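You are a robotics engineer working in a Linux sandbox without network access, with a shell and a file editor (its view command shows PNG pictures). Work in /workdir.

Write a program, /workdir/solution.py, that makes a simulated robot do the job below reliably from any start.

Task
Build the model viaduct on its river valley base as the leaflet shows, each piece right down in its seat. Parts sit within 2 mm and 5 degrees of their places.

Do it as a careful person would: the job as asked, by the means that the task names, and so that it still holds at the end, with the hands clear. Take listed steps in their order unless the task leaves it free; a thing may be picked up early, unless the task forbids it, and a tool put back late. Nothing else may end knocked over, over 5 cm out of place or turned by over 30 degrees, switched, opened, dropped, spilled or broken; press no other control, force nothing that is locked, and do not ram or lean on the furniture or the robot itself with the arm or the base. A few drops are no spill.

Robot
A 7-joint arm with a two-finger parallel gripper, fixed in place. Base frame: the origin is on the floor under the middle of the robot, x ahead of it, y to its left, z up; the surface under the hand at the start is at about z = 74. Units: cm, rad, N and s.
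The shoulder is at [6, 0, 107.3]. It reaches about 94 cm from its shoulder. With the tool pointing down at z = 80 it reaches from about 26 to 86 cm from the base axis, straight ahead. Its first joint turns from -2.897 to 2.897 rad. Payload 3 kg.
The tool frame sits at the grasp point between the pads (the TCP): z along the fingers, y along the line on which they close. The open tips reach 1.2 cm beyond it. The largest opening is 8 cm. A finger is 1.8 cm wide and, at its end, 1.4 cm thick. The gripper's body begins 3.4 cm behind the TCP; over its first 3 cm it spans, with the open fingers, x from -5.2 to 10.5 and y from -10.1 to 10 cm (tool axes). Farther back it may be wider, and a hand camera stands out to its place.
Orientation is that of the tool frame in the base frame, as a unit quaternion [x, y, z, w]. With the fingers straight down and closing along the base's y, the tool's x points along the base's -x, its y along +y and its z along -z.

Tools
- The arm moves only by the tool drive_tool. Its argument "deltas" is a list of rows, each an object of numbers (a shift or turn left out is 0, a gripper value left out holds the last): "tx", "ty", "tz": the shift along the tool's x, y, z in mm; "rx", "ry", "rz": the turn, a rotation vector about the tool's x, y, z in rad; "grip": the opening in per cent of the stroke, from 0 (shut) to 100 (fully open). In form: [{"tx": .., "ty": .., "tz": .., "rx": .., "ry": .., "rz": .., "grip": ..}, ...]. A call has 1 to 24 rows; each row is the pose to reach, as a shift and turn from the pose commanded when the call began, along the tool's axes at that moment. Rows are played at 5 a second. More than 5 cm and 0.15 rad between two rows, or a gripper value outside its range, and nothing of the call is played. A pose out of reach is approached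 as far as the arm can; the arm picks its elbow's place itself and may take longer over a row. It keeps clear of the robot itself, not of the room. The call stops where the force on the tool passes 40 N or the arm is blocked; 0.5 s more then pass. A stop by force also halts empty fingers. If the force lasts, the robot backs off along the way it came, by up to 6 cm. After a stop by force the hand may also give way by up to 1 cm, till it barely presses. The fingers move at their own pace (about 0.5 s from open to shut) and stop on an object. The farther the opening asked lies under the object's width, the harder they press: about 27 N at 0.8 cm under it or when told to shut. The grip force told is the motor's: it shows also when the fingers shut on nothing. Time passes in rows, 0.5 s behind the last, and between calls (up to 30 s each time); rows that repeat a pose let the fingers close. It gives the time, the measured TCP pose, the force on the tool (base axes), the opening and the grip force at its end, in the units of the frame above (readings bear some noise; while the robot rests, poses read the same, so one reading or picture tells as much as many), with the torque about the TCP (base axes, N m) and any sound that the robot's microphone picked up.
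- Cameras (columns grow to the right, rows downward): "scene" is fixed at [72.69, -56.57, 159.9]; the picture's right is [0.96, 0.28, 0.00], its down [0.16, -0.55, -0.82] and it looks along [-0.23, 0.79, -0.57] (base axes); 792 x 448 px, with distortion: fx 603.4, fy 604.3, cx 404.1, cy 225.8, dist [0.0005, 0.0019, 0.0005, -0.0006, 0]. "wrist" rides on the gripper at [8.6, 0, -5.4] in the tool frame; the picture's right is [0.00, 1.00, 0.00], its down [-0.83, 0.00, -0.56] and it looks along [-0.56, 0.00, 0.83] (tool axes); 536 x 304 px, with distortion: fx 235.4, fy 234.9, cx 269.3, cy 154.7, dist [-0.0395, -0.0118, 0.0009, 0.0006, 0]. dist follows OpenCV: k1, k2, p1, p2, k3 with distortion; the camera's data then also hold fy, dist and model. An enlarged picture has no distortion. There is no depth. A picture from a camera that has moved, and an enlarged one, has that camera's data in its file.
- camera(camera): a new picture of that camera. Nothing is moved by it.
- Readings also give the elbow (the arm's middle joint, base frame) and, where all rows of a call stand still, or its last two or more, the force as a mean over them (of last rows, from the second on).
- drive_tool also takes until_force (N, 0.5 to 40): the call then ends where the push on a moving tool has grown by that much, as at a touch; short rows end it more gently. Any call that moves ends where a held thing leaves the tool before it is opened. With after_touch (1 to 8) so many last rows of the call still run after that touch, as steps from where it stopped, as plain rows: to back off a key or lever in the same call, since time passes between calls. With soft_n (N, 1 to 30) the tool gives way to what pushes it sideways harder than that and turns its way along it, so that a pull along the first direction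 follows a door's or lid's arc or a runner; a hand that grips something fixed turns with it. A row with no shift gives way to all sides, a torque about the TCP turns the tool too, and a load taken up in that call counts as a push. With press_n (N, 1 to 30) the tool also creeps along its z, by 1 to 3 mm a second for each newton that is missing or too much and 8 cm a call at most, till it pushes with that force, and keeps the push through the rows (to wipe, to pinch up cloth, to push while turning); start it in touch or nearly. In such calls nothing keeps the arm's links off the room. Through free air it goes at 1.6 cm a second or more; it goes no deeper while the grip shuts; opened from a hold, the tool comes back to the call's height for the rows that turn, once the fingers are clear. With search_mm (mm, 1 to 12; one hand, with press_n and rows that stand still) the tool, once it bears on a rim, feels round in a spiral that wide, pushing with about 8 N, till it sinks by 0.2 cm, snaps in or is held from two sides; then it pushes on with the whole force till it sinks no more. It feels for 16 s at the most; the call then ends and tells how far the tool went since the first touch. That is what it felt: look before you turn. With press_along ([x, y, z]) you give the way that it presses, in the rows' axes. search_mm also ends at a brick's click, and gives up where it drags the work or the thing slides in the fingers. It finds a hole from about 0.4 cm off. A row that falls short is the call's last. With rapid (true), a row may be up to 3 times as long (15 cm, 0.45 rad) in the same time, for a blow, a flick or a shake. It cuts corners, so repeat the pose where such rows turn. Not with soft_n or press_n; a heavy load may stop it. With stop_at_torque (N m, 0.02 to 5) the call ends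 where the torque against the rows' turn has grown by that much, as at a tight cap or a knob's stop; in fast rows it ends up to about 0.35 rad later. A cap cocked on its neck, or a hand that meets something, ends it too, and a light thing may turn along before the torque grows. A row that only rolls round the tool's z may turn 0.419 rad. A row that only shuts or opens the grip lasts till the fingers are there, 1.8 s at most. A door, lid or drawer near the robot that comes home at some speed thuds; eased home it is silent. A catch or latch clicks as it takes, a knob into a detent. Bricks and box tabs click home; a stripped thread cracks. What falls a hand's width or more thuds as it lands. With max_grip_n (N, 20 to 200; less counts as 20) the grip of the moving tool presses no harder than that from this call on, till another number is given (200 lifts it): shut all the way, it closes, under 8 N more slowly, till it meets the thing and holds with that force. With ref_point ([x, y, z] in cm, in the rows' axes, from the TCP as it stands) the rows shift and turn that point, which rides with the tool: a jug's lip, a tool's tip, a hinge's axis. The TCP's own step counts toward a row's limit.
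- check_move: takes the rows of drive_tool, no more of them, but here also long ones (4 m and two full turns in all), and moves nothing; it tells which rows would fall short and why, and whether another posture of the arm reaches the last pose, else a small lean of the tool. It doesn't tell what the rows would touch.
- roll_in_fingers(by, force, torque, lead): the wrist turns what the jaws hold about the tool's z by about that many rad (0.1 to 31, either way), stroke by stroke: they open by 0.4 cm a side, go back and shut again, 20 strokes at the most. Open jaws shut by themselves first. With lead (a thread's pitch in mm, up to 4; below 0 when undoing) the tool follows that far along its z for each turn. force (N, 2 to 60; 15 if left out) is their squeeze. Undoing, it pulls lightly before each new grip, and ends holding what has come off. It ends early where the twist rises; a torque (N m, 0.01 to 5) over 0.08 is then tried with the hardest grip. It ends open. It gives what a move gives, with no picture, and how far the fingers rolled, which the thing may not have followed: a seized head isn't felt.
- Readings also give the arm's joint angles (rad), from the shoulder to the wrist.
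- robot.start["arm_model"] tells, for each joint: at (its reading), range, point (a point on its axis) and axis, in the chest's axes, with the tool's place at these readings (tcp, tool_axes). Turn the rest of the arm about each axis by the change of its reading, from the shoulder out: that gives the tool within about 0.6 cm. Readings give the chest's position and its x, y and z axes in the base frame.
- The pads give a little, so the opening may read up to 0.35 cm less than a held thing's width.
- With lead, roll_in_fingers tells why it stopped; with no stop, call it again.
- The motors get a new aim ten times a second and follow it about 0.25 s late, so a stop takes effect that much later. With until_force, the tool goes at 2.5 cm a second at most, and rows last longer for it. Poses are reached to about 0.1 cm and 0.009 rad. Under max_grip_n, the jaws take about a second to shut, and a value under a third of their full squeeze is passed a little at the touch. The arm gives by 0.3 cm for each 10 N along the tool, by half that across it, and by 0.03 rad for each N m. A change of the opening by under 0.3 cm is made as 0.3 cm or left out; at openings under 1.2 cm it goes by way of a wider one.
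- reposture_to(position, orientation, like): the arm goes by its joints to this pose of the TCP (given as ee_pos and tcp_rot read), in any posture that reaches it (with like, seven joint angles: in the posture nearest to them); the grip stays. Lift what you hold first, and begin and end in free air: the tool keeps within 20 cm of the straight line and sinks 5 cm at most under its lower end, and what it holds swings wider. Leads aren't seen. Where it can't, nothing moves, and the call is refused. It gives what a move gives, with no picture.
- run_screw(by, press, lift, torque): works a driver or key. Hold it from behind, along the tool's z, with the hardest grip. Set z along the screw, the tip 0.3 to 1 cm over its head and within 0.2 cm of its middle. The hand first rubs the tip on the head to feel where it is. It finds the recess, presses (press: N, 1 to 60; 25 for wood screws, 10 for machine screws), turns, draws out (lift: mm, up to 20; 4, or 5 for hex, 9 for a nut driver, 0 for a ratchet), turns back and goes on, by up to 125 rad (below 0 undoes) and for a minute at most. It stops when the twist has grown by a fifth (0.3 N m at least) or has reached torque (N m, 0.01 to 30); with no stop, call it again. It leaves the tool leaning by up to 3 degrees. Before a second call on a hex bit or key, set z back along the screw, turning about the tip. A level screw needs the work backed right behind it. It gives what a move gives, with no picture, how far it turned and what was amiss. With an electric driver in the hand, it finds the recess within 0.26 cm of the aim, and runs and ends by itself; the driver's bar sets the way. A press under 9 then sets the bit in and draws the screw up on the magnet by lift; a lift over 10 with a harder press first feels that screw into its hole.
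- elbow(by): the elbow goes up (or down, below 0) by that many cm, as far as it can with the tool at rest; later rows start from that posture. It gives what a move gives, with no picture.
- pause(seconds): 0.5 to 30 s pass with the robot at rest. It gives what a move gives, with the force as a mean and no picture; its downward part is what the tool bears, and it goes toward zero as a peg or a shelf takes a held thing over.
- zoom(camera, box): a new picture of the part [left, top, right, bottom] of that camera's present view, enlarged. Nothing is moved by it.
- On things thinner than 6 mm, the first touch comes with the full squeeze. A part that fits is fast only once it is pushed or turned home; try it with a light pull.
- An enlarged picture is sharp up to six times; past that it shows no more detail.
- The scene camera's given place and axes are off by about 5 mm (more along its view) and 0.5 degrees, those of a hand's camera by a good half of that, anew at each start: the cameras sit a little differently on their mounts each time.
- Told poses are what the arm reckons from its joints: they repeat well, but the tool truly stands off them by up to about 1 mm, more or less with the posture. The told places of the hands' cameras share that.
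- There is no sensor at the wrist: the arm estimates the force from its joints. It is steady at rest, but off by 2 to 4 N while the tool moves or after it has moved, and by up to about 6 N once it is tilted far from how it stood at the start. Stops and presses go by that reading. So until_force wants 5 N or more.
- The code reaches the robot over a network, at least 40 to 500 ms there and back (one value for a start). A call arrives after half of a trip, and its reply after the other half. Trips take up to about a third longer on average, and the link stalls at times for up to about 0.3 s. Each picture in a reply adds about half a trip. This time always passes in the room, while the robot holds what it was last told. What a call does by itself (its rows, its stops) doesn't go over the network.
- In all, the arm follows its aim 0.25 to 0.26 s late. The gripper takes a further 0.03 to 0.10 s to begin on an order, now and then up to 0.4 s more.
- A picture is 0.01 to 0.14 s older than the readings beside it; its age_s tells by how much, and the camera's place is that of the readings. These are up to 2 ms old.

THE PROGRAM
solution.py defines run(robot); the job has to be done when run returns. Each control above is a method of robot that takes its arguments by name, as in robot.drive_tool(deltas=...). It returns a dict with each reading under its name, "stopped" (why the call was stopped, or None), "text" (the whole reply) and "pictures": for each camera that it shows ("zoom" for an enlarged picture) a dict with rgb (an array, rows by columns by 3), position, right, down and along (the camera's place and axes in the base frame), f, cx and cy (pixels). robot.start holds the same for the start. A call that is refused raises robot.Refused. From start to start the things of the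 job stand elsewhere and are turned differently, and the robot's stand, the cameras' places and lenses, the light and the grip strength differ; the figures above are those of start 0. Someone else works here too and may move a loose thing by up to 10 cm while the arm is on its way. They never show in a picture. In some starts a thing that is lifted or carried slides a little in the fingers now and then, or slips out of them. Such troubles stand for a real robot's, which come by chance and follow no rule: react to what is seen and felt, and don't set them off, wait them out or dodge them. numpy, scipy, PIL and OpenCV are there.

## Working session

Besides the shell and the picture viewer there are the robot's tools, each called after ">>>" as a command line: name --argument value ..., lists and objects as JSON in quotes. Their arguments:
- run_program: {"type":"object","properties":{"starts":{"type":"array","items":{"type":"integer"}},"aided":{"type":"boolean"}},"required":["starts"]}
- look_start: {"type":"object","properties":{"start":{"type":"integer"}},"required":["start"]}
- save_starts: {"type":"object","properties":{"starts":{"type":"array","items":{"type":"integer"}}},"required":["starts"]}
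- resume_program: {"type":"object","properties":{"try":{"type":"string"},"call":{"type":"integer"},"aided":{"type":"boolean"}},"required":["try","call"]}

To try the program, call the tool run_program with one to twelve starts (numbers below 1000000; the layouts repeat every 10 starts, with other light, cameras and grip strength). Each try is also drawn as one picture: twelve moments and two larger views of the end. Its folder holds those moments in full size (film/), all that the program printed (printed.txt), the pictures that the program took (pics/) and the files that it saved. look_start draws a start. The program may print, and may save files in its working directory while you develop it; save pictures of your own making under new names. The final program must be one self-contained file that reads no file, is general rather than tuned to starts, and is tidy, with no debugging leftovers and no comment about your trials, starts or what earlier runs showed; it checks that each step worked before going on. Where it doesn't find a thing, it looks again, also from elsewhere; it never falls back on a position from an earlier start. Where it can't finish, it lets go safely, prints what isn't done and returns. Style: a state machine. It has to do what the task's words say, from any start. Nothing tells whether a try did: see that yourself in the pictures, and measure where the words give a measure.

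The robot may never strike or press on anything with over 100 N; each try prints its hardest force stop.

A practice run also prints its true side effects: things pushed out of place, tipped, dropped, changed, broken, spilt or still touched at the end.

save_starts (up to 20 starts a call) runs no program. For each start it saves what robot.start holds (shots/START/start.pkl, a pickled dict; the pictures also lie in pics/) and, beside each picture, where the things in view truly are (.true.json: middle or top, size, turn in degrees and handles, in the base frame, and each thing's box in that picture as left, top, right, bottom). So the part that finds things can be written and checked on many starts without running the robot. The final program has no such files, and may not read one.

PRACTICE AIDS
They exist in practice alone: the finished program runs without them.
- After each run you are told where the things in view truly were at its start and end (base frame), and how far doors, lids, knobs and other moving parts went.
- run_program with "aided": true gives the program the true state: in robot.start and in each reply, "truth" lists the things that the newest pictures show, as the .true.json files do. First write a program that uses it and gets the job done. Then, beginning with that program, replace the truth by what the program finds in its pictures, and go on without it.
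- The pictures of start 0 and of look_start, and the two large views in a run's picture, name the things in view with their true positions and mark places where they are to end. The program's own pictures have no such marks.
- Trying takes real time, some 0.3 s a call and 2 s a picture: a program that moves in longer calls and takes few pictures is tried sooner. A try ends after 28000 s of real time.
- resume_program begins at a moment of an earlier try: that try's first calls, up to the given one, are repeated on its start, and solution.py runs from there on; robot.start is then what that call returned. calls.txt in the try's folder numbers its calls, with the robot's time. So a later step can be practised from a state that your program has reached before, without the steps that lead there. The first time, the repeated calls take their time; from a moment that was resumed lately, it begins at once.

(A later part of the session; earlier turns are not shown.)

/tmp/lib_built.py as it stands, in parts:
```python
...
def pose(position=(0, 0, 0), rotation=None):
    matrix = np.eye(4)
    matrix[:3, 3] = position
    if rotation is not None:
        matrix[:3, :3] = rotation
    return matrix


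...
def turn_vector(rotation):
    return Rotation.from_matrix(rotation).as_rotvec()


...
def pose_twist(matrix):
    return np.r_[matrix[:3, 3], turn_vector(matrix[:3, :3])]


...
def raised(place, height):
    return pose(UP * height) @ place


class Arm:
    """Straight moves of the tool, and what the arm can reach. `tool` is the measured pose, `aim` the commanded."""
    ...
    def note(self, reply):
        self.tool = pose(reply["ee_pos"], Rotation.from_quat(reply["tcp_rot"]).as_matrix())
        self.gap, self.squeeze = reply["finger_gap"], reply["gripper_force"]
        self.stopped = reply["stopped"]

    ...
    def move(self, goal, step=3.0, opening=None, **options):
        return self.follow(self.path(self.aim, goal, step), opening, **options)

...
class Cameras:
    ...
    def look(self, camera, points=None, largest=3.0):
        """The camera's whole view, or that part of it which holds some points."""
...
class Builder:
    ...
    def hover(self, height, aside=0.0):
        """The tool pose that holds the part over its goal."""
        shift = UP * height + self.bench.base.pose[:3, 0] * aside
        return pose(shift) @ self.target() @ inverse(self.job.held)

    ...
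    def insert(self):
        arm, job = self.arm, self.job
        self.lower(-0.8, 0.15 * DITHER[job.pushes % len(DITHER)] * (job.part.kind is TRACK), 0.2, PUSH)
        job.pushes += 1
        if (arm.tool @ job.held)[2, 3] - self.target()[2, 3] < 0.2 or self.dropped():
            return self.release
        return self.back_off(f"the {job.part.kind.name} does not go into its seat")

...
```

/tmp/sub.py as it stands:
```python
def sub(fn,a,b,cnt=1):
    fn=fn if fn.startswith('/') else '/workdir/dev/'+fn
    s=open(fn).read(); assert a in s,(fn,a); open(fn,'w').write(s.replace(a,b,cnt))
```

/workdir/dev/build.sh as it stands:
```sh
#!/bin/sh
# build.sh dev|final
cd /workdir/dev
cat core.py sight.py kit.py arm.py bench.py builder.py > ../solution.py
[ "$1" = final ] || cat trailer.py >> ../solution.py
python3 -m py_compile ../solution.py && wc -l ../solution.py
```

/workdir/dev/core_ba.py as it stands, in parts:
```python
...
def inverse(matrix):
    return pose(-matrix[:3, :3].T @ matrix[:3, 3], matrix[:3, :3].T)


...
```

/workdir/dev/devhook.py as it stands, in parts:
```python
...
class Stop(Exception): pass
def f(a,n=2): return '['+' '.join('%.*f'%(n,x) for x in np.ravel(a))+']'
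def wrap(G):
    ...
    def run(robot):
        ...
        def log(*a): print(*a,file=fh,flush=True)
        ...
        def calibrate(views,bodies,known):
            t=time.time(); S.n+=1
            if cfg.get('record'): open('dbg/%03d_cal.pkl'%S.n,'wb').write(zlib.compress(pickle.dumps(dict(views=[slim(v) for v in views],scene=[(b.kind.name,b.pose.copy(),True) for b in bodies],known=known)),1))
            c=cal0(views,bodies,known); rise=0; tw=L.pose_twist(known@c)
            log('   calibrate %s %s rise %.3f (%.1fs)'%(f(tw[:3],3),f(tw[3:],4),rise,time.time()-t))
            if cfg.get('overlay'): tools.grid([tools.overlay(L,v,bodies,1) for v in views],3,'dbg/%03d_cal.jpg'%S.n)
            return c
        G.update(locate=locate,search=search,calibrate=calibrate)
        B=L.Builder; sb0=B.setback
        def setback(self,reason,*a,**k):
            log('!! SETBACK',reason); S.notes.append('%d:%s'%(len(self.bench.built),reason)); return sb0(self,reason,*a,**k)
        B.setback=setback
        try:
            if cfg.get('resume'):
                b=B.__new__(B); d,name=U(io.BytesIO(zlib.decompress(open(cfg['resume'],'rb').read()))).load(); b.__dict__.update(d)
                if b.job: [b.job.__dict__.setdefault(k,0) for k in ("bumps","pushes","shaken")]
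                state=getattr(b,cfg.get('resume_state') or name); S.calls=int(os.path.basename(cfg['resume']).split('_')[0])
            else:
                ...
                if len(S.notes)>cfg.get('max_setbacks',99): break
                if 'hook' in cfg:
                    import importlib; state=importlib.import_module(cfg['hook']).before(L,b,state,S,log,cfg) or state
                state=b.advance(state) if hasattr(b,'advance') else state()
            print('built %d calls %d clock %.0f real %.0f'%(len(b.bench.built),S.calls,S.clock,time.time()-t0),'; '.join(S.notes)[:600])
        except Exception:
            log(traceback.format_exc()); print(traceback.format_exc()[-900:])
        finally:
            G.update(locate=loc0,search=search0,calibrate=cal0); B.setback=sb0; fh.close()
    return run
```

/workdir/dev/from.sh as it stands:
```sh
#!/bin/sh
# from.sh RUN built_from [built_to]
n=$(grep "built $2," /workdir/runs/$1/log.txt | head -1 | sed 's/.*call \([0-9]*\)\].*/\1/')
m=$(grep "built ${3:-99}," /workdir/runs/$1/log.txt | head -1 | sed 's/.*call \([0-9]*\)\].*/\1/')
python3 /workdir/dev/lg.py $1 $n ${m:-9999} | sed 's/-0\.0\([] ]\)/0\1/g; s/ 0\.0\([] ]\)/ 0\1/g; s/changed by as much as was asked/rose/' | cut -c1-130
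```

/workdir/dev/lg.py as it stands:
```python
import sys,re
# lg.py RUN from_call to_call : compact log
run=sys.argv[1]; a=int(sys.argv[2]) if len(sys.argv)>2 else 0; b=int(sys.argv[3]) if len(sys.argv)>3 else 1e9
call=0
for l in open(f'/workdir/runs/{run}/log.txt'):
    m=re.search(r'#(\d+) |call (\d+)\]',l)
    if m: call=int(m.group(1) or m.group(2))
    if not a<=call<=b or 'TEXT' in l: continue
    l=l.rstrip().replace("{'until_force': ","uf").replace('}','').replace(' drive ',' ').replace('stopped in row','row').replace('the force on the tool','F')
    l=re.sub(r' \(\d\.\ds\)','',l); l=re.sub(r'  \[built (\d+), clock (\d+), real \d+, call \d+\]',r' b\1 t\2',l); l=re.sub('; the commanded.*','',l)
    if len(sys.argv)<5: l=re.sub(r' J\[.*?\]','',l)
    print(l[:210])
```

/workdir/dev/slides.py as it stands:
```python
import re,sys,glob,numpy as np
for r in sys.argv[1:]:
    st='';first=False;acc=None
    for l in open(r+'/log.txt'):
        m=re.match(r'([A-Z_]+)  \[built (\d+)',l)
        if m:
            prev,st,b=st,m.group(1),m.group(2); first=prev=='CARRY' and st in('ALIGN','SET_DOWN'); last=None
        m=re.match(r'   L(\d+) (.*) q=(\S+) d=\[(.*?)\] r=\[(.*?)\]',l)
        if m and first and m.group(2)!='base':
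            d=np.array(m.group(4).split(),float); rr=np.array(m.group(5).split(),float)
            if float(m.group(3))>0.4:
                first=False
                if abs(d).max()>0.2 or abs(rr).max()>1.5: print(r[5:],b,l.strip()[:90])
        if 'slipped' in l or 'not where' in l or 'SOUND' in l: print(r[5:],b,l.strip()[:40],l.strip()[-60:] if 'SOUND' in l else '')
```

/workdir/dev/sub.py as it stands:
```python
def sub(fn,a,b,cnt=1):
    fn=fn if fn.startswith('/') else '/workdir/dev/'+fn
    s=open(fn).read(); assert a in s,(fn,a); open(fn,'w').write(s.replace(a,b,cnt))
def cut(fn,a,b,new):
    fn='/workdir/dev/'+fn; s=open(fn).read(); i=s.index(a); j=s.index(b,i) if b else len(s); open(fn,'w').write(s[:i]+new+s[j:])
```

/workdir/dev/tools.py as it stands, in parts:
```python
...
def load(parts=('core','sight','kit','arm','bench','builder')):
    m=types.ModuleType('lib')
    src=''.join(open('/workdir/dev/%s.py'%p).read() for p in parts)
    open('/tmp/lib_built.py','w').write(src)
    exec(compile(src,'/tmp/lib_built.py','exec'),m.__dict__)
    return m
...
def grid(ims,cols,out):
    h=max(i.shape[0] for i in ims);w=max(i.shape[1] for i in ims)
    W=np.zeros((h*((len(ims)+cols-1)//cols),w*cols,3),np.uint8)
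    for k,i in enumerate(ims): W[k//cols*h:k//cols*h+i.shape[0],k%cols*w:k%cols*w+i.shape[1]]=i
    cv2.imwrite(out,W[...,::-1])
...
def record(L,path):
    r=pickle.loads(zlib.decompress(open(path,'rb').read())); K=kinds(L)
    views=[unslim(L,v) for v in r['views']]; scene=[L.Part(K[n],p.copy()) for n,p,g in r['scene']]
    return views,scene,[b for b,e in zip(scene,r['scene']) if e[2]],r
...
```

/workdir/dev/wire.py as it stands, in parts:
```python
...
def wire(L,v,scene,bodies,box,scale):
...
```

```bash
cd /workdir; python3 dev/slides.py runs/019_*; sh dev/from.sh 019_start30 10 | head -62; sh dev/from.sh 019_start34 10 | head -32 | tail -24
```

```text
019_start31 14 L168 parapet q=0.67 d=[0.04 -0.08 0.36] r=[0.0 0.2 -0.1] (0.1s)
019_start31 16 !! SETBACK the hut slipped out 
019_start36 1 !! SETBACK the pier footing is not where 
019_start36 5 L054 abutment q=0.78 d=[-0.06 -0.05 0.38] r=[-0.2 -0.5 -0.2] (0.1s)
019_start36 7 !! SETBACK the arch slipped out 
019_start36 8 L088 arch q=0.63 d=[0.05 0.06 0.03] r=[0.3 -2.5 -0.4] (0.2s)
SELECT b10 t331
APPROACH b10 t331 parapet step 10 at [22.60 56.77 75.22] lean 8 open [2.4 2.4]
   #201 n=16  -> [22.59 56.76 80.29] yaw-44.9 lean8.1 F[0.2 -0.3 1.0] gap2.36/0
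   L089 parapet q=0.73 d=[0.12 -0.02 0.01] r=[0.0 0 -0.1]
GRASP b10 t335
   #203 n=6 uf8 -> [22.60 56.62 77.85] yaw-45.0 lean8.1 F[0.7 1.2 1.7] gap2.36/0
   #204 n=2  -> [22.60 56.62 77.85] yaw-44.9 lean8.1 F[0.4 1.4 1.8] gap0.55/29
CARRY b10 t338
   #205 n=3  -> [22.63 56.67 79.37] yaw-45.0 lean8.1 F[0.2 -0.6 -0.7] gap0.55/29
   #206 n=17  -> [41.67 69.73 96.44] yaw-51.2 lean8.2 F[-0.3 0.1 1.1] gap0.55/28
ALIGN b10 t343
   L090 base q=0.77 d=[0.03 0.08 0.01] r=[0.0 0.1 0]
   L091 parapet q=0.41 d=[-0.00 0.11 -0.09] r=[0.2 0 -0.1]
   L092 parapet q=0.45 d=[0.00 0.01 -0.00] r=[0.1 0 -0.1]
   L093 parapet q=0.43 d=[0.04 0.10 -0.30] r=[0.2 -1.5 0]
   L094 parapet q=0.50 d=[-0.00 0.01 0.00] r=[0.0 0 -0.1]
   L095 parapet q=0.40 d=[0.03 0.10 -0.29] r=[0.2 -1.6 0]
   L096 parapet q=0.49 d=[-0.00 0.01 0.00] r=[0.0 0 -0.1]
   #209 n=10 uf7 -> [41.90 69.66 93.45] yaw-51.2 lean8.2 F[-0.6 0.3 3.8] gap0.55/28
   L097 base q=0.80 d=[0.01 0.02 0.00] r=[-0.1 0.1 -0.1]
   L098 parapet q=0.59 d=[-0.01 0.01 -0.01] r=[0.2 -0.3 0]
   L099 parapet q=0.59 d=[-0.00 0.00 -0.00] r=[0.1 -0.1 0]
   L100 parapet q=0.48 d=[0.01 0.01 -0.16] r=[0.1 -1.4 0]
   L101 parapet q=0.58 d=[-0.00 0.00 -0.00] r=[0.0 -0.1 0]
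   L102 parapet q=0.57 d=[0.01 0.01 -0.15] r=[0.2 -1.4 0]
   L103 parapet q=0.57 d=[-0.00 0.00 -0.00] r=[0.0 -0.1 0]
INSERT b10 t347
   #212 n=14 uf14.0 -> [41.90 69.82 92.78] yaw-51.2 lean8.1 F[-0.1 -0.7 0.1] gap0.55/28 STOP row 12: F rose
   #213 n=5  -> [41.85 69.84 96.45] yaw-51.3 lean8.0 F[1.5 -0.6 0.9] gap0.55/29
!! SETBACK the parapet does not go into its seat
ALIGN b10 t353
   L104 base q=0.78 d=[0.07 0.01 0.02] r=[0.0 0 0.0]
   L105 parapet q=0.43 d=[0.05 -0.01 -0.25] r=[-0.1 -1.3 0.1]
   L106 parapet q=0.46 d=[-0.00 -0.00 0.00] r=[0 0 0]
   L107 parapet q=0.51 d=[-0.14 0.01 0.24] r=[-0.2 0.7 0.4]
   L108 parapet q=0.50 d=[-0.00 -0.00 0.01] r=[0 0 0.0]
   L109 parapet q=0.44 d=[-0.05 -0.01 0.02] r=[-0.3 0 0.6]
   L110 parapet q=0.48 d=[-0.01 -0.00 0.01] r=[-0.1 0 0.1]
   #216 n=10 uf7 -> [41.91 69.74 93.21] yaw-51.3 lean8.0 F[-0.7 -0.6 2.7] gap0.55/29
   L111 base q=0.80 d=[-0.00 0.00 -0.03] r=[0.0 0 0.1]
   L112 parapet q=0.46 d=[-0.02 -0.00 0.06] r=[-0.1 0.3 0]
   L113 parapet q=0.58 d=[-0.01 0.00 0.01] r=[0 0.1 0]
   L114 parapet q=0.53 d=[-0.10 -0.00 0.28] r=[-0.3 1.2 0.2]
   L115 parapet q=0.61 d=[-0.00 -0.00 0.01] r=[-0.1 0 0.0]
   L116 parapet q=0.59 d=[-0.18 0.01 0.50] r=[-0.3 2.1 0.3]
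   L117 parapet q=0.62 d=[-0.00 -0.00 0.00] r=[-0.1 0 0.1]
INSERT b10 t356
   #219 n=13 uf14.0 -> [41.83 69.88 92.29] yaw-51.4 lean8.2 F[-0.6 0.3 3.1] gap0.55/29 STOP row 13: F rose
   #220 n=5  -> [41.86 69.77 95.94] yaw-51.3 lean8.2 F[0.5 -1.5 0.5] gap0.55/29
!! SETBACK the parapet does not go into its seat
ALIGN b10 t362
   L118 base q=0.80 d=[0.01 -0.04 -0.01] r=[0.1 0.1 0]
   L119 parapet q=0.54 d=[-0.17 0.02 0.45] r=[-0.2 1.7 0.3]
   L120 parapet q=0.55 d=[-0.00 -0.00 -0.00] r=[0 0 0]
   L121 parapet q=0.30 d=[-0.13 0.01 0.30] r=[-0.3 1.0 0.4]
   L122 parapet q=0.56 d=[-0.00 -0.00 0.01] r=[-0.1 0 0.0]
   L123 parapet q=0.43 d=[-0.04 -0.01 0.07] r=[-0.3 0.1 0.5]
   L124 parapet q=0.54 d=[-0.01 -0.00 0.01] r=[-0.1 0 0.1]
   #223 n=3 uf8 -> [42.18 69.47 95.92] yaw-51.3 lean8.5 F[-0.2 0.3 1.0] gap0.55/29
   L125 base q=0.82 d=[-0.00 0.01 0.01] r=[0.0 0 0]
   L126 parapet q=0.53 d=[0.00 -0.00 -0.00] r=[-0.2 0 0]
   L127 parapet q=0.53 d=[0.00 -0.00 -0.00] r=[0 0 0]
   #216 n=3  -> [22.78 57.88 79.30] yaw-48.5 lean7.9 F[-0.8 0.9 -0.3] gap0.54/45
   #217 n=17  -> [41.57 70.36 96.37] yaw-49.7 lean7.8 F[-0.4 1.2 0.6] gap0.54/45
ALIGN b10 t424
   L093 base q=0.80 d=[0.01 0.07 0.00] r=[0.0 0 0.0]
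   L094 parapet q=0.46 d=[-0.02 -0.05 -0.03] r=[0 -0.3 -0.3]
   L095 parapet q=0.57 d=[-0.00 -0.00 -0.00] r=[0.0 -0.1 0]
   L096 parapet q=0.30 d=[-0.00 -0.05 -0.10] r=[0 -0.9 -0.3]
   L097 parapet q=0.57 d=[0.00 -0.00 -0.00] r=[0.0 0 0]
   L098 parapet q=0.59 d=[0.10 -0.05 -0.39] r=[0.0 -2.3 -0.3]
   L099 parapet q=0.57 d=[0.00 -0.00 -0.00] r=[0 0 0]
   #220 n=9 uf7 -> [41.61 70.17 93.49] yaw-49.7 lean7.8 F[-0.3 0.7 0.9] gap0.54/45
   L100 base q=0.80 d=[0.02 0.00 -0.03] r=[0 0 -0.1]
   L101 parapet q=0.55 d=[-0.02 -0.00 0.03] r=[-0.2 0 0.4]
   L102 parapet q=0.56 d=[-0.00 -0.01 0.00] r=[-0.1 0 0.1]
   L103 parapet q=0.52 d=[-0.07 -0.00 0.14] r=[-0.2 0.4 0.4]
   L104 parapet q=0.51 d=[-0.00 -0.00 0.00] r=[0 0 0.1]
   L105 parapet q=0.55 d=[-0.12 0.00 0.29] r=[-0.2 1.0 0.3]
   L106 parapet q=0.56 d=[0.00 -0.00 -0.00] r=[0 0 0.0]
INSERT b10 t428
   #223 n=13 uf14.0 -> [41.57 70.37 92.65] yaw-49.7 lean7.8 F[-2.2 0.6 2.1] gap0.54/45 STOP row 13: F rose
   #224 n=5  -> [41.59 70.31 96.42] yaw-49.7 lean7.8 F[-0.4 0.4 -1.2] gap0.54/45
!! SETBACK the parapet does not go into its seat
ALIGN b10 t436
   L107 base q=0.77 d=[0.01 0.01 -0.01] r=[0.1 0 0]
```

```bash
cd /workdir; grep -A1 "^INSERT  \[built 10" runs/019_start34/log.txt | grep "#" | cut -c1-150; grep -A2 "^INSERT  \[built 10" runs/019_start34/log.txt | grep TEXT | head -2;  sh dev/from.sh 019_start34 9 10 | grep -v "  L" | tail -14; sh dev/from.sh 019_start34 10 | head -7; sh dev/from.sh 019_start30 10 | sed -n 63,100p | grep -v "L1[23]"
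cat > /tmp/w1.py <<'EOF'
import sys; sys.path.insert(0,'/workdir/dev'); import tools, wire, numpy as np
L=tools.load(); ims=[]
for path,k,box,s in (('019_start34/dbg/102',1,(220,0,320,304),3),('019_start34/dbg/102',0,(230,100,310,304),4),('019_start30/dbg/099',1,(220,0,320,304),3),('019_start30/dbg/099',0,(230,100,310,304),4)):
    v,scene,g,r=tools.record(L,f'/workdir/runs/{path}.pkl')
    ims.append(wire.wire(L,v[k],scene,scene,box,s))
tools.grid(ims,4,'/tmp/m.png')
EOF
python3 /tmp/w1.py
```

```text
   #223 drive n=13 {'until_force': 14.0} -> [41.57 70.37 92.65] yaw-49.7 lean7.8 F[-2.2 0.6 2.1] gap0.54/45 J[1.0 0.9 0.2 1.0 -0.0 1.1 -1.2] STOP stop
   #233 drive n=10 {'until_force': 14.0} -> [41.47 70.39 92.94] yaw-49.4 lean6.4 F[-1.1 0.7 1.2] gap0.54/44 J[1.0 0.9 0.2 1.0 -0.0 1.1 -1.2] STOP stop
   #243 drive n=13 {'until_force': 14.0} -> [41.66 70.25 92.87] yaw-50.0 lean2.2 F[-1.2 0.6 1.2] gap0.54/45 J[1.0 1.0 0.1 0.9 -0.1 1.2 -1.1] STOP stop
   #253 drive n=13 {'until_force': 14.0} -> [41.54 70.41 92.84] yaw-49.7 lean0.5 F[-0.4 -1.1 3.5] gap0.50/45 J[1.0 1.0 0.1 0.9 -0.1 1.2 -1.1] STOP sto
   #260 drive n=13 {'until_force': 14.0} -> [41.28 70.53 92.86] yaw-49.8 lean0.3 F[-0.6 0.5 1.5] gap0.50/45 J[1.0 1.0 0.1 0.9 -0.1 1.3 -1.1] STOP stop
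   #270 drive n=13 {'until_force': 14.0} -> [41.41 70.49 92.89] yaw-49.8 lean1.5 F[-1.4 -0.3 2.3] gap0.50/45 J[1.0 1.0 0.1 0.9 -0.1 1.3 -1.1] STOP sto
   #277 drive n=13 {'until_force': 14.0} -> [41.33 70.51 92.89] yaw-49.8 lean1.5 F[-0.7 1.1 0.9] gap0.50/45 J[1.0 1.0 0.1 0.9 -0.2 1.3 -1.1] STOP stop
      TEXT clock: 433.9 | ee_pos: [41.57, 70.37, 92.65] | tcp_rot: [0.905, -0.419, -0.061, -0.031] | contact_force: [-2.2, 0.6, 2.1] | wrist_torque: [-0.16, -0.04, 0.09] | finger_gap: 0.54 | gripper_force: 45.0 | joint angles: [0.983, 0.935, 0.162, 1.03, -0.005, 1.127, -1.196] | elbow: 
      TEXT clock: 448.6 | ee_pos: [41.47, 70.39, 92.94] | tcp_rot: [0.907, -0.418, -0.047, -0.03] | contact_force: [-1.1, 0.7, 1.2] | wrist_torque: [-0.2, 0.1, -0.02] | finger_gap: 0.54 | gripper_force: 44.4 | joint angles: [0.991, 0.93, 0.161, 1.031, -0.037, 1.133, -1.18] | elbow: [21.
   #199 n=2  -> [28.12 43.94 75.97] yaw-48.8 lean0.1 F[0.1 0.4 1.7] gap3.35/44
CARRY b9 t391
   #200 n=3  -> [28.09 43.91 77.43] yaw-48.8 lean0.0 F[-1.0 1.9 -1.6] gap3.35/45
   #201 n=18  -> [46.75 60.56 94.64] yaw-50.3 lean0.3 F[-0.9 0.3 -1.1] gap3.35/46
ALIGN b9 t397
   #204 n=8 uf7 -> [46.64 60.65 92.31] yaw-50.2 lean0.3 F[-1.0 0.3 -0.7] gap3.35/45
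INSERT b9 t400
   #207 n=14 uf14.0 -> [46.66 60.68 91.03] yaw-50.1 lean0.2 F[-3.1 -3.2 11.6] gap3.35/45
RELEASE b9 t405
   #208 n=2  -> [46.64 60.68 91.03] yaw-50.1 lean0.2 F[-0.3 1.3 1.1] gap5.15/0
   #209 n=4  -> [46.65 60.63 93.57] yaw-50.1 lean0.1 F[0.0 1.4 -0.1] gap5.15/0
VERIFY b9 t409
SELECT b10 t409
APPROACH b10 t409 parapet step 10 at [22.77 57.91 75.19] lean 8 open [2.4 2.4]
SELECT b10 t409
APPROACH b10 t409 parapet step 10 at [22.77 57.91 75.19] lean 8 open [2.4 2.4]
   #212 n=15  -> [22.78 57.92 80.21] yaw-49.0 lean7.9 F[-1.0 0.6 0.7] gap2.38/0
   L092 parapet q=0.78 d=[0.07 -0.01 0.01] r=[0 0 0]
GRASP b10 t414
   #214 n=6 uf8 -> [22.80 57.92 77.84] yaw-49.0 lean7.9 F[-0.7 0.9 0.4] gap2.38/0
   #215 n=2  -> [22.81 57.92 77.87] yaw-48.5 lean7.9 F[-0.4 0.8 0] gap0.54/45
   #226 n=8 uf7 -> [42.14 69.57 93.58] yaw-51.3 lean8.6 F[1.0 -1.5 3.2] gap0.55/29
INSERT b10 t368
   #229 n=13 uf14.0 -> [41.98 69.85 92.52] yaw-51.3 lean8.6 F[-0.9 0.5 13.4] gap0.55/30
RELEASE b10 t372
   #230 n=2  -> [41.95 69.84 92.54] yaw-51.4 lean8.6 F[1.1 -0.3 1.1] gap2.35/0
   #231 n=6  -> [38.86 67.20 94.57] yaw-51.5 lean8.6 F[-0.1 0.8 2.0] gap2.35/0
VERIFY b10 t375
   L140 parapet q=0.32 d=[-0.00 0.00 0.00] r=[0 0 0.1]
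!! SETBACK the parapet has left its seat
SEEK b10 t375
   #234 n=1  -> [38.90 67.23 94.66] yaw-50.8 lean8.3 F[1.4 0 1.2] gap8.00/0
   #235 n=5  -> [46.30 61.45 95.78] yaw-62.1 lean0.2 F[0.8 0.4 0.7] gap8.00/0
   #237 n=20  -> [32.91 66.83 95.83] yaw-162.2 lean0.2 F[1.9 -0.1 1.4] gap8.00/0
   #239 n=24  -> [34.49 69.36 95.93] yaw-34.4 lean0.2 F[-0.2 -0.5 0.9] gap8.00/0
   #240 n=24  -> [36.05 71.96 95.87] yaw103.9 lean0.3 F[-0.9 -1.5 1.0] gap8.00/0
   #241 n=2  -> [36.15 72.02 95.95] yaw107.6 lean0.3 F[0.3 -0.8 2.6] gap8.00/0
   L141 parapet q=0.84 d=[0.09 -0.02 -0.00] r=[0.0 0 0]
   L142 parapet q=0.75 d=[-0.05 -0.05 0.01] r=[0 0 0.2]
   L143 parapet q=0.85 d=[0.04 -0.02 -0.01] r=[0 0 -0.1]
   search parapet spots=6917 views=3 (16.0s):
SELECT b10 t396
APPROACH b10 t396 parapet step 10 at [25.12 59.27 75.23] lean 8 open [2.4 2.4]
   #243 n=24  -> [26.73 61.00 95.98] yaw-23.8 lean6.8 F[0.6 0.6 0.8] gap2.35/0
   #244 n=13  -> [25.07 59.26 78.35] yaw-44.4 lean7.7 F[0.3 -1.4 2.7] gap2.35/0
   L144 parapet q=0.68 d=[0.10 0.03 -0.02] r=[0.0 0 -0.3]
   L145 parapet q=0.68 d=[-0.00 0.00 -0.00] r=[0.0 0 0]
```

View /tmp/m.png

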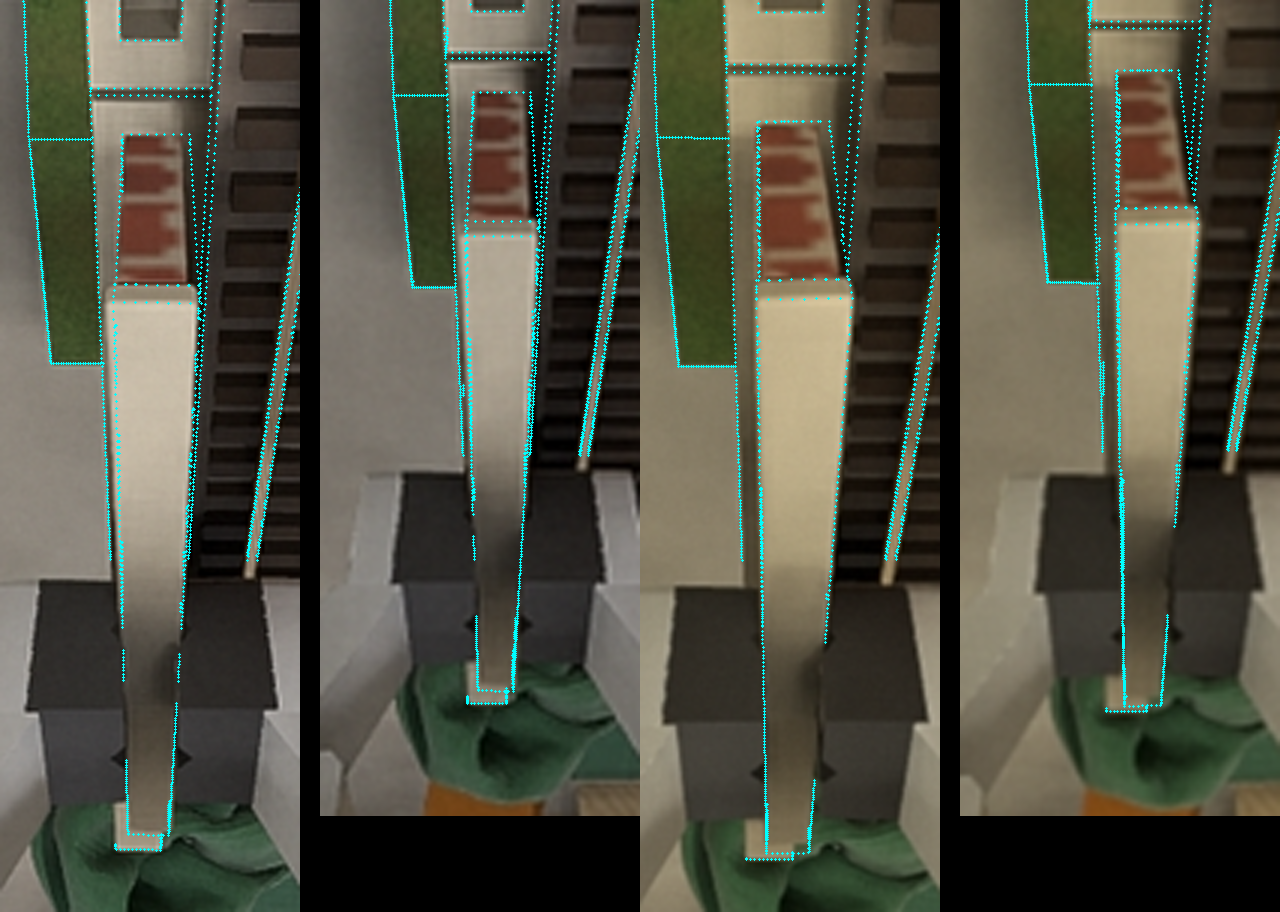

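```bash
cd /workdir/dev; python3 - <<'EOF'
import sys; sys.path.insert(0,'/workdir/dev')
from sub import *
sub('devhook.py','''        B=L.Builder; sb0=B.setback
''','''        B=L.Builder; sb0=B.setback; fo0=L.Arm.follow
        def follow(self,poses,*a,**k):
            r=fo0(self,poses,*a,**k); log('      miss',f(self.tool[:3,3]-poses[-1][:3,3]),f(L.turn_vector(self.tool[:3,:3]@poses[-1][:3,:3].T)*1000,0)) if len(poses) else 0; return r
        L.Arm.follow=follow
''')
sub('devhook.py','B.setback=sb0; fh.close()','B.setback=sb0; L.Arm.follow=fo0; fh.close()')
sub('lg.py',"if not a<=call<=b or 'TEXT' in l: continue","if not a<=call<=b or 'TEXT' in l or ' miss ' in l: continue")
EOF
cat > hk_touch.py <<'EOF'
import numpy as np
from tools import f
def before(L,b,state,S,log,cfg):
    if state.__name__!='insert': return
    arm,job=b.arm,b.job; R=b.bench.base.pose[:3,:3]; home=b.hover(0); rot=arm.aim[:3,:3]
    def go(dx,dy,h,step,**k):
        return arm.move(L.pose(home[:3,3]+R@(dx,dy,0)+L.UP*h,rot),step,**k)
    for dx,dy in cfg['grid']:
        go(dx,dy,1.2,0.4); go(dx,dy,0.85,0.2)
        p0=(arm.tool[:3,3]-home[:3,3])@R
        keep=L.pose(home[:3,3]+R@(dx,dy,0)+L.UP*0.3,rot)
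        path=arm.path(arm.aim,keep,0.2)+[keep]*3
        rows=[dict(zip(("tx","ty","tz","rx","ry","rz"),(L.pose_twist(L.inverse(arm.aim)@p)*(10,10,10,1,1,1)).tolist())) for p in path]
        r=arm.robot.drive_tool(deltas=rows); arm.note(r); arm.aim=keep
        log('TOUCH want',f([dx,dy]),'over',f(p0),'at',f((arm.tool[:3,3]-home[:3,3])@R),'F',f(np.array(r['contact_force'])@R,1),'T',f(np.array(r['wrist_torque'])@R))
        rows=[dict(zip(("tx","ty","tz","rx","ry","rz"),(L.pose_twist(L.inverse(arm.aim)@p)*(10,10,10,1,1,1)).tolist())) for p in arm.path(keep,L.raised(keep,0.9),0.3)]
        arm.note(arm.robot.drive_tool(deltas=rows)); arm.aim=L.raised(keep,0.9)
    b.cameras.look('wrist')
    return lambda: None
EOF
ls ../runs/019_start34/snap | tail -12
cat > cfg.json <<'EOF'
{"overlay":0,"record":1,"joints":0,"hook":"hk_touch","resume":"/workdir/runs/019_start34/snap/0217_align.pkl",
"grid":[[0.1,0],[0.1,-0.1],[0,-0.1],[0,0],[0.05,0.05],[0.1,0.1],[0,0.1],[0.2,0],[0.2,-0.1],[0.1,-0.2],[0,-0.2],[-0.1,-0.1],[-0.1,0],[0.3,-0.05],[0.1,0.2],[0.1,-0.3],[-0.2,-0.05],[0.1,-0.05]]}
EOF
sh build.sh dev
```

```text
0173_align.pkl
0180_align.pkl
0193_select.pkl
0201_align.pkl
0211_select.pkl
0217_align.pkl
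0224_align.pkl
0234_align.pkl
0244_align.pkl
0254_align.pkl
0261_align.pkl
0271_align.pkl
1487 ../solution.py
```

>>> resume_program --try "019_start34" --call 217

```text
start 34: the program ran to its end; ended at 551 s after 81 calls; force stops 0; side effects: via parapet0 is still touched; picture: runs/020_start34/film.png
truly, at the start (base frame, cm): river valley base middle [45.0, 59.3, 76.2], turned -50.0 degrees; pier footing middle [52.2, 21.7, 76.1], turned -36.0 degrees; viaduct pier middle [59.9, 28.9, 77.6], turned -36.0 degrees; viaduct abutment middle [65.2, 37.4, 81.9], turned -36.0 degrees; pier footing middle [57.3, 18.1, 76.1], turned -36.0 degrees; viaduct pier middle [66.4, 24.2, 77.6], turned -36.0 degrees; viaduct abutment middle [72.6, 32.0, 81.9], turned -36.0 degrees; viaduct arch middle [0.8, 75.9, 77.9], turned -63.0 degrees; viaduct arch middle [10.1, 80.6, 77.9], turned -63.0 degrees; viaduct arch middle [19.3, 85.4, 77.9], turned -63.0 degrees; ballasted track middle [28.1, 43.9, 75.2], turned -49.0 degrees; brick parapet middle [22.8, 57.8, 76.0], turned -49.0 degrees; brick parapet middle [32.0, 47.3, 76.0], turned -49.0 degrees; brick parapet middle [41.2, 36.7, 76.0], turned -49.0 degrees; brick parapet middle [25.5, 60.2, 76.0], turned -49.0 degrees; brick parapet middle [34.7, 49.6, 76.0], turned -49.0 degrees
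truly, at the end (base frame, cm): river valley base middle [45.0, 59.4, 76.2], turned -50.0 degrees; pier footing middle [43.1, 64.8, 76.9], turned -50.0 degrees; viaduct pier middle [43.2, 64.8, 80.6], turned -50.0 degrees; viaduct abutment middle [35.5, 73.9, 84.9], turned 130.0 degrees; pier footing middle [50.1, 56.5, 76.9], turned -50.0 degrees; viaduct pier middle [50.1, 56.5, 80.6], turned -50.0 degrees; viaduct abutment middle [57.7, 47.4, 84.9], turned -50.0 degrees; viaduct arch middle [39.7, 68.9, 86.4], turned -50.0 degrees; viaduct arch middle [53.6, 52.4, 86.4], turned -50.0 degrees; viaduct arch middle [46.6, 60.6, 86.4], turned -50.0 degrees; ballasted track middle [46.6, 60.6, 90.3], turned -50.0 degrees; brick parapet middle [41.6, 70.1, 91.4], turned -49.0 degrees; brick parapet middle [32.0, 47.3, 76.0], turned -49.0 degrees; brick parapet middle [41.2, 36.7, 76.0], turned -49.0 degrees; brick parapet middle [25.5, 60.2, 76.0], turned -49.0 degrees; brick parapet middle [34.7, 49.6, 76.0], turned -49.0 degrees
built 10 calls 298 clock 550 real 250
```

```bash
cd /workdir; d=$(ls -d runs/* | tail -1); echo $d; head -20 $d/log.txt | grep -v " L0" | cut -c1-120; grep TOUCH $d/log.txt; grep miss $d/log.txt | head -12
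```

```text
runs/020_start34
ALIGN  [built 10, clock 0, real 0, call 217] 
   #220 drive n=9 {'until_force': 7} -> [41.71 70.16 93.52] yaw-49.7 lean7.8 F[-0.3 1.1 1.5] gap0.54/45   
      miss [0.06 -0.08 -0.02] [0 -1 -1]
   #223 drive n=2 {'until_force': 8} -> [41.49 70.32 93.54] yaw-49.7 lean7.5 F[-0.8 1.3 0.2] gap0.54/45   
      miss [0.01 -0.04 -0.01] [-4 2 -2]
TOUCH want [0.10 0.00] over [0.16 0.04 0.81] at [0.12 0.05 0.60] F [-1.1 -0.9 4.2] T [-0.11 -0.39 0.02]
TOUCH want [0.10 -0.10] over [0.15 -0.09 0.88] at [0.10 -0.05 0.55] F [-1.5 0.1 3.5] T [-0.06 -0.30 0.20]
TOUCH want [0.00 -0.10] over [0.02 -0.10 0.81] at [-0.00 -0.05 0.57] F [-0.6 -0.4 3.2] T [-0.03 -0.01 0.08]
TOUCH want [0.00 0.00] over [0.00 0.03 0.85] at [0.02 -0.02 0.57] F [-0.4 -0.0 3.6] T [-0.07 -0.30 0.16]
TOUCH want [0.05 0.05] over [0.00 0.08 0.92] at [0.01 0.14 0.88] F [-0.7 0.1 10.0] T [-0.16 -0.25 0.13]
TOUCH want [0.10 0.10] over [0.06 0.11 0.94] at [0.07 0.11 0.90] F [-1.8 0.1 9.4] T [-0.26 -0.38 0.03]
TOUCH want [0.00 0.10] over [-0.01 0.09 0.96] at [-0.01 0.11 0.91] F [-2.6 0.5 9.8] T [-0.04 -0.23 0.08]
TOUCH want [0.20 0.00] over [0.20 0.01 0.91] at [0.20 0.03 0.83] F [-1.5 -1.3 9.0] T [-0.03 -0.38 0.12]
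TOUCH want [0.20 -0.10] over [0.19 -0.12 0.90] at [0.17 -0.08 0.84] F [-1.5 -0.2 9.1] T [-0.09 -0.33 0.04]
TOUCH want [0.10 -0.20] over [0.11 -0.19 0.93] at [0.09 -0.17 0.83] F [-0.5 1.9 9.3] T [-0.11 -0.43 0.09]
TOUCH want [0.00 -0.20] over [-0.01 -0.21 0.88] at [0.01 -0.17 0.82] F [-2.4 0.1 8.6] T [-0.11 -0.61 0.14]
TOUCH want [-0.10 -0.10] over [-0.06 -0.10 0.81] at [-0.13 -0.09 0.30] F [-1.0 0.2 1.6] T [-0.13 0.14 0.07]
TOUCH want [-0.10 0.00] over [-0.09 -0.03 0.84] at [-0.13 -0.02 0.33] F [-0.7 -0.4 0.2] T [-0.09 0.16 0.31]
TOUCH want [0.30 -0.05] over [0.28 -0.07 0.89] at [0.29 0.03 0.84] F [-0.8 -0.8 7.4] T [-0.19 -0.35 0.13]
TOUCH want [0.10 0.20] over [0.16 0.16 0.92] at [0.09 0.31 0.89] F [-0.2 -1.8 8.4] T [-0.01 -0.07 0.27]
TOUCH want [0.10 -0.30] over [0.10 -0.27 0.94] at [0.10 -0.27 0.93] F [-0.6 0.6 8.6] T [-0.19 -0.02 0.29]
TOUCH want [-0.20 -0.05] over [-0.20 -0.06 0.80] at [-0.18 -0.08 0.31] F [-0.9 0.8 -0.8] T [-0.07 0.02 0.09]
TOUCH want [0.10 -0.05] over [0.16 -0.01 0.93] at [0.11 -0.02 0.81] F [-0.2 0.9 8.6] T [-0.07 -0.55 0.15]
      miss [0.06 -0.08 -0.02] [0 -1 -1]
      miss [0.01 -0.04 -0.01] [-4 2 -2]
      miss [-0.06 0.05 -0.04] [-2 1 -1]
      miss [0.07 -0.02 -0.04] [-2 1 -1]
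      miss [-0.02 0.01 -0.04] [6 4 -1]
      miss [0.04 -0.03 0.03] [2 1 -3]
      miss [-0.01 0.02 -0.01] [-2 -2 -3]
      miss [0.01 -0.02 -0.04] [-1 0 -1]
      miss [-0.03 -0.05 0.02] [-0 -0 6]
      miss [0.03 0.02 -0.00] [-0 -0 6]
      miss [-0.08 -0.01 -0.03] [-1 0 -3]
      miss [-0.00 0.05 0.07] [0 -2 -3]
```

```bash
cd /workdir; grep -v "miss\|  L" runs/020_start34/log.txt | sed -n '2,8p;17,26p;48,54p' | cut -c1-200; ls runs/020_start34/pics | tail -3
```

```text
   #220 drive n=9 {'until_force': 7} -> [41.71 70.16 93.52] yaw-49.7 lean7.8 F[-0.3 1.1 1.5] gap0.54/45   
   #223 drive n=2 {'until_force': 8} -> [41.49 70.32 93.54] yaw-49.7 lean7.5 F[-0.8 1.3 0.2] gap0.54/45   
INSERT  [built 10, clock 432, real 18, call 225] 
   #226 drive n=1  -> [41.49 70.32 93.50] yaw-49.7 lean7.5 F[-0.8 1.3 -0.4] gap0.54/46   
   #227 drive n=3  -> [41.62 70.25 93.15] yaw-49.7 lean7.5 F[0.4 0.7 0.3] gap0.54/45   
   #228 drive n=7  -> [41.60 70.28 92.94] yaw-49.7 lean7.7 F[-1.4 0.2 4.2] gap0.54/45   
TOUCH want [0.10 0.00] over [0.16 0.04 0.81] at [0.12 0.05 0.60] F [-1.1 -0.9 4.2] T [-0.11 -0.39 0.02]
   #236 drive n=7  -> [41.44 70.31 92.91] yaw-49.3 lean7.4 F[-0.7 0.2 3.2] gap0.54/45   
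TOUCH want [0.00 -0.10] over [0.02 -0.10 0.81] at [-0.00 -0.05 0.57] F [-0.6 -0.4 3.2] T [-0.03 -0.01 0.08]
   #237 drive n=4  -> [41.33 70.26 93.58] yaw-49.3 lean7.6 F[-0.9 1.0 0.0] gap0.54/45   
   #238 drive n=1  -> [41.45 70.29 93.56] yaw-49.3 lean7.6 F[-0.1 0.1 -0.5] gap0.54/45   
   #239 drive n=3  -> [41.51 70.36 93.19] yaw-49.3 lean7.6 F[-0.1 0.7 0.1] gap0.54/45   
   #240 drive n=7  -> [41.48 70.31 92.91] yaw-49.8 lean7.3 F[-0.3 0.3 3.6] gap0.54/46   
TOUCH want [0.00 0.00] over [0.00 0.03 0.85] at [0.02 -0.02 0.57] F [-0.4 -0.0 3.6] T [-0.07 -0.30 0.16]
   #241 drive n=4  -> [41.47 70.33 93.51] yaw-49.8 lean7.6 F[0.1 0.5 0.5] gap0.54/45   
   #242 drive n=1  -> [41.47 70.33 93.51] yaw-49.8 lean7.6 F[0.0 0.8 0.5] gap0.54/45   
   #243 drive n=3  -> [41.55 70.39 93.26] yaw-49.8 lean7.5 F[0.3 1.1 1.9] gap0.50/45   
TOUCH want [0.20 -0.10] over [0.19 -0.12 0.90] at [0.17 -0.08 0.84] F [-1.5 -0.2 9.1] T [-0.09 -0.33 0.04]
   #261 drive n=4  -> [41.53 70.08 93.49] yaw-49.3 lean7.7 F[-0.3 1.2 0.0] gap0.50/45   
   #262 drive n=1  -> [41.38 70.14 93.49] yaw-49.3 lean7.7 F[-0.2 0.7 0.0] gap0.50/45   
   #263 drive n=3  -> [41.41 70.14 93.27] yaw-49.3 lean7.7 F[-0.2 1.6 1.3] gap0.50/46   
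   #264 drive n=7  -> [41.41 70.16 93.17] yaw-49.9 lean7.2 F[1.1 1.6 9.3] gap0.50/45   
TOUCH want [0.10 -0.20] over [0.11 -0.19 0.93] at [0.09 -0.17 0.83] F [-0.5 1.9 9.3] T [-0.11 -0.43 0.09]
   #265 drive n=4  -> [41.38 70.10 93.45] yaw-49.8 lean7.6 F[-0.8 0.8 0.0] gap0.50/45   
260_zoom.png
337_zoom.json
337_zoom.png
```

```bash
cd /workdir; sh dev/from.sh 019_start32 9 | grep -v "#" | cut -c1-100; echo ----31; sh dev/from.sh 019_start31 16 | cut -c1-120; echo ----36; sh dev/from.sh 019_start36 1 2 | grep -v "#" | head -22| cut -c1-150; sh dev/from.sh 019_start36 7 8 | head -32 | grep -v " L0" | cut -c1-150; grep "search hut" runs/019_start36/log.txt
```

```text
SELECT b9 t326
LOOK_AT_END b9 t326
   L078 track q=0.60 d=[0.06 0.01 -0.01] r=[0 0 0.1]
   L079 track q=0.60 d=[-0.00 0.00 -0.00] r=[0 0 0]
APPROACH b9 t330 track step 9 at [29.44 42.01 74.54] lean 0 open [5.2 5.2]
   L080 track q=0.80 d=[-0.00 -0.01 0.01] r=[0.0 0 -0.1]
GRASP b9 t333
CARRY b9 t337
ALIGN b9 t342
   L081 base q=0.96 d=[-0.03 0.01 0.00] r=[0.0 0 0.0]
   L082 track q=0.85 d=[0.00 -0.01 -0.04] r=[-0.1 0 -0.1]
   L083 base q=0.84 d=[0.04 0.02 -0.03] r=[-0.1 0 0]
   L084 track q=0.73 d=[-0.00 0.00 -0.00] r=[0.0 0 0]
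INSERT b9 t345
RELEASE b9 t349
VERIFY b9 t352
   L085 base q=0.81 d=[0.00 0.04 -0.03] r=[-0.1 0 0.0]
   L086 track q=0.79 d=[0.00 0.03 -0.08] r=[-0.3 -0.5 0]
!! SETBACK the track is not seated
SELECT b9 t352
!! SETBACK no track can be taken
GIVE_UP b9 t352
----31
SELECT b16 t522
APPROACH b16 t522 hut step 16 at [60.11 15.28 74.56] lean 20 open [5.6 5.6]
   #330 n=24  -> [60.18 15.33 84.80] yaw-134.6 lean19.9 F[-1.1 -0.5 0.3] gap5.64/0
   #331 n=2  -> [60.14 15.23 81.21] yaw-134.6 lean19.8 F[-1.3 -0.6 -1.6] gap5.64/0
   L219 hut q=0.80 d=[-0.01 -0.03 0.02] r=[0.1 0 0.3]
GRASP b16 t529
   #333 n=10 uf8 -> [60.13 15.27 77.02] yaw-134.1 lean19.8 F[-0.7 -1.1 0.1] gap5.64/0
   #334 n=2  -> [60.12 15.27 77.04] yaw-134.1 lean19.8 F[0.1 -0.1 0.4] gap3.72/41
CARRY b16 t533
   #335 n=3  -> [60.06 15.28 78.55] yaw-134.1 lean19.8 F[-1.1 0.3 -2.2] gap3.72/41
   #336 n=24  -> [58.09 18.66 89.77] yaw-134.8 lean19.9 F[-2.0 0.3 0.7] gap0.00/30 STOP row 7: the held thing left the t
!! SETBACK the hut slipped out
SEEK b16 t536
   #337 n=3  -> [58.01 18.69 95.03] yaw-134.8 lean19.9 F[-1.9 -1.7 0.3] gap8.01/0
   #338 n=9  -> [55.71 9.54 96.06] yaw-105.1 lean0.2 F[-2.4 -0.5 0.2] gap8.01/0
   #340 n=20  -> [49.59 22.68 95.98] yaw154.7 lean0.2 F[-2.2 0.9 0.5] gap8.01/0
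   #342 n=24  -> [55.54 24.87 95.96] yaw-77.7 lean0.1 F[-1.7 -0.7 -1.8] gap8.01/0
   #343 n=24  -> [61.89 27.09 95.91] yaw60.8 lean0.0 F[-2.2 0.1 0.2] gap8.01/0
   #344 n=2  -> [62.05 27.12 96.03] yaw64.6 lean0.2 F[-1.7 0.2 -1.5] gap8.01/0
   search hut spots=5140 views=3 (19.9s): [59.00 16.20 76.32]-35.2TILT88
SELECT b16 t556
!! SETBACK no hut can be taken
GIVE_UP b16 t556
----36
SELECT b1 t79
APPROACH b1 t79 pier footing step 1 at [54.06 20.36 74.59] lean 0 open [5.0 4.4]
   L012 pier footing q=0.04 d=[0.63 -0.01 0.00] r=[0.0 0 -0.3]
   L013 pier footing q=0.04 d=[0.89 0.37 0.00] r=[0 0 5.4]
!! SETBACK the pier footing is not where it was
SEEK b1 t84
   L014 pier q=0.78 d=[-0.01 -0.00 -0.00] r=[0 0 0.1]
   L015 abutment q=0.75 d=[-0.00 0.01 0.01] r=[0 0 0.2]
   L016 abutment q=0.76 d=[0.02 -0.00 0.01] r=[0 0 0.1]
   L017 hut q=0.70 d=[-0.02 0.00 -0.00] r=[0 0 0.3]
   L018 track q=0.84 d=[-0.00 -0.10 -0.01] r=[0.0 0 0.2]
   L019 parapet q=0.91 d=[0.01 -0.01 0.03] r=[0.0 0 0.2]
   L020 parapet q=0.86 d=[-0.02 -0.01 0.02] r=[0 0 0.2]
   search pier footing spots=3096 views=3: [50.72 26.43 74.62]124.4
SELECT b1 t106
APPROACH b1 t106 pier footing step 1 at [50.72 26.43 74.62] lean 0 open [5.0 4.4]
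   L021 pier footing q=0.71 d=[-0.02 -0.00 0.02] r=[0.1 0.2 0.4]
GRASP b1 t124
CARRY b1 t127
ALIGN b1 t132
   L022 base q=0.81 d=[-0.01 -0.00 0.00] r=[0.0 0 0]
   L023 pier footing q=0.77 d=[0.01 -0.01 0.01] r=[0.8 0 0]
SELECT b7 t315
APPROACH b7 t315 arch step 7 at [60.19 30.30 74.63] lean 0 open [7.6 7.6]
   #158 n=21  -> [60.20 30.32 83.89] yaw-77.2 lean0.2 F[-0.3 0.8 1.2] gap7.60/0
GRASP b7 t320
   #160 n=8 uf8 -> [60.13 30.39 80.81] yaw-77.8 lean0.2 F[0.8 -0.6 0.9] gap7.60/0
   #161 n=2  -> [60.13 30.37 80.79] yaw-77.7 lean0.2 F[1.1 -0.8 0.7] gap5.78/22
CARRY b7 t324
   #162 n=3  -> [60.17 30.44 82.27] yaw-77.7 lean0.2 F[0.9 -0.9 1.5] gap5.76/22
   #163 n=24  -> [60.10 30.36 85.08] yaw-77.8 lean0.3 F[0.2 0.3 1.1] gap0.00/16 STOP row 2: the held thing left the tool
!! SETBACK the arch slipped out
SEEK b7 t326
   #164 n=5  -> [60.13 30.39 95.02] yaw-77.7 lean0.3 F[1.1 0.2 0.4] gap8.00/0
   #165 n=6  -> [59.16 21.07 96.02] yaw-95.8 lean0.0 F[0.9 -1.2 2.1] gap8.00/0
   #167 n=20  -> [51.12 32.86 96.04] yaw164.3 lean0.2 F[0.6 -0.1 1.4] gap8.00/0
   #169 n=24  -> [56.60 35.94 96.03] yaw-68.0 lean0.1 F[-0.1 -1.4 0.8] gap8.00/0
   #170 n=24  -> [62.43 39.27 96.02] yaw70.4 lean0.3 F[1.0 -0.6 0.1] gap8.00/0
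   #171 n=2  -> [62.65 39.36 96.02] yaw74.3 lean0.1 F[0.5 -1.2 1.4] gap8.00/0
   search arch spots=3096 views=3 (13.1s): [60.16 30.31 74.59]102.4
SELECT b7 t347
APPROACH b7 t347 arch step 7 at [60.16 30.31 74.59] lean 0 open [7.6 7.6]
   #173 n=24  -> [60.44 31.26 95.93] yaw-60.9 lean0.1 F[-0.7 0.1 0.5] gap7.60/0
   #174 n=10  -> [60.21 30.37 84.23] yaw-77.5 lean0.3 F[1.2 -1.0 1.1] gap7.60/0
   search hut spots=4895 views=6 (2.4s): [58.42 15.69 74.58]132.4
```

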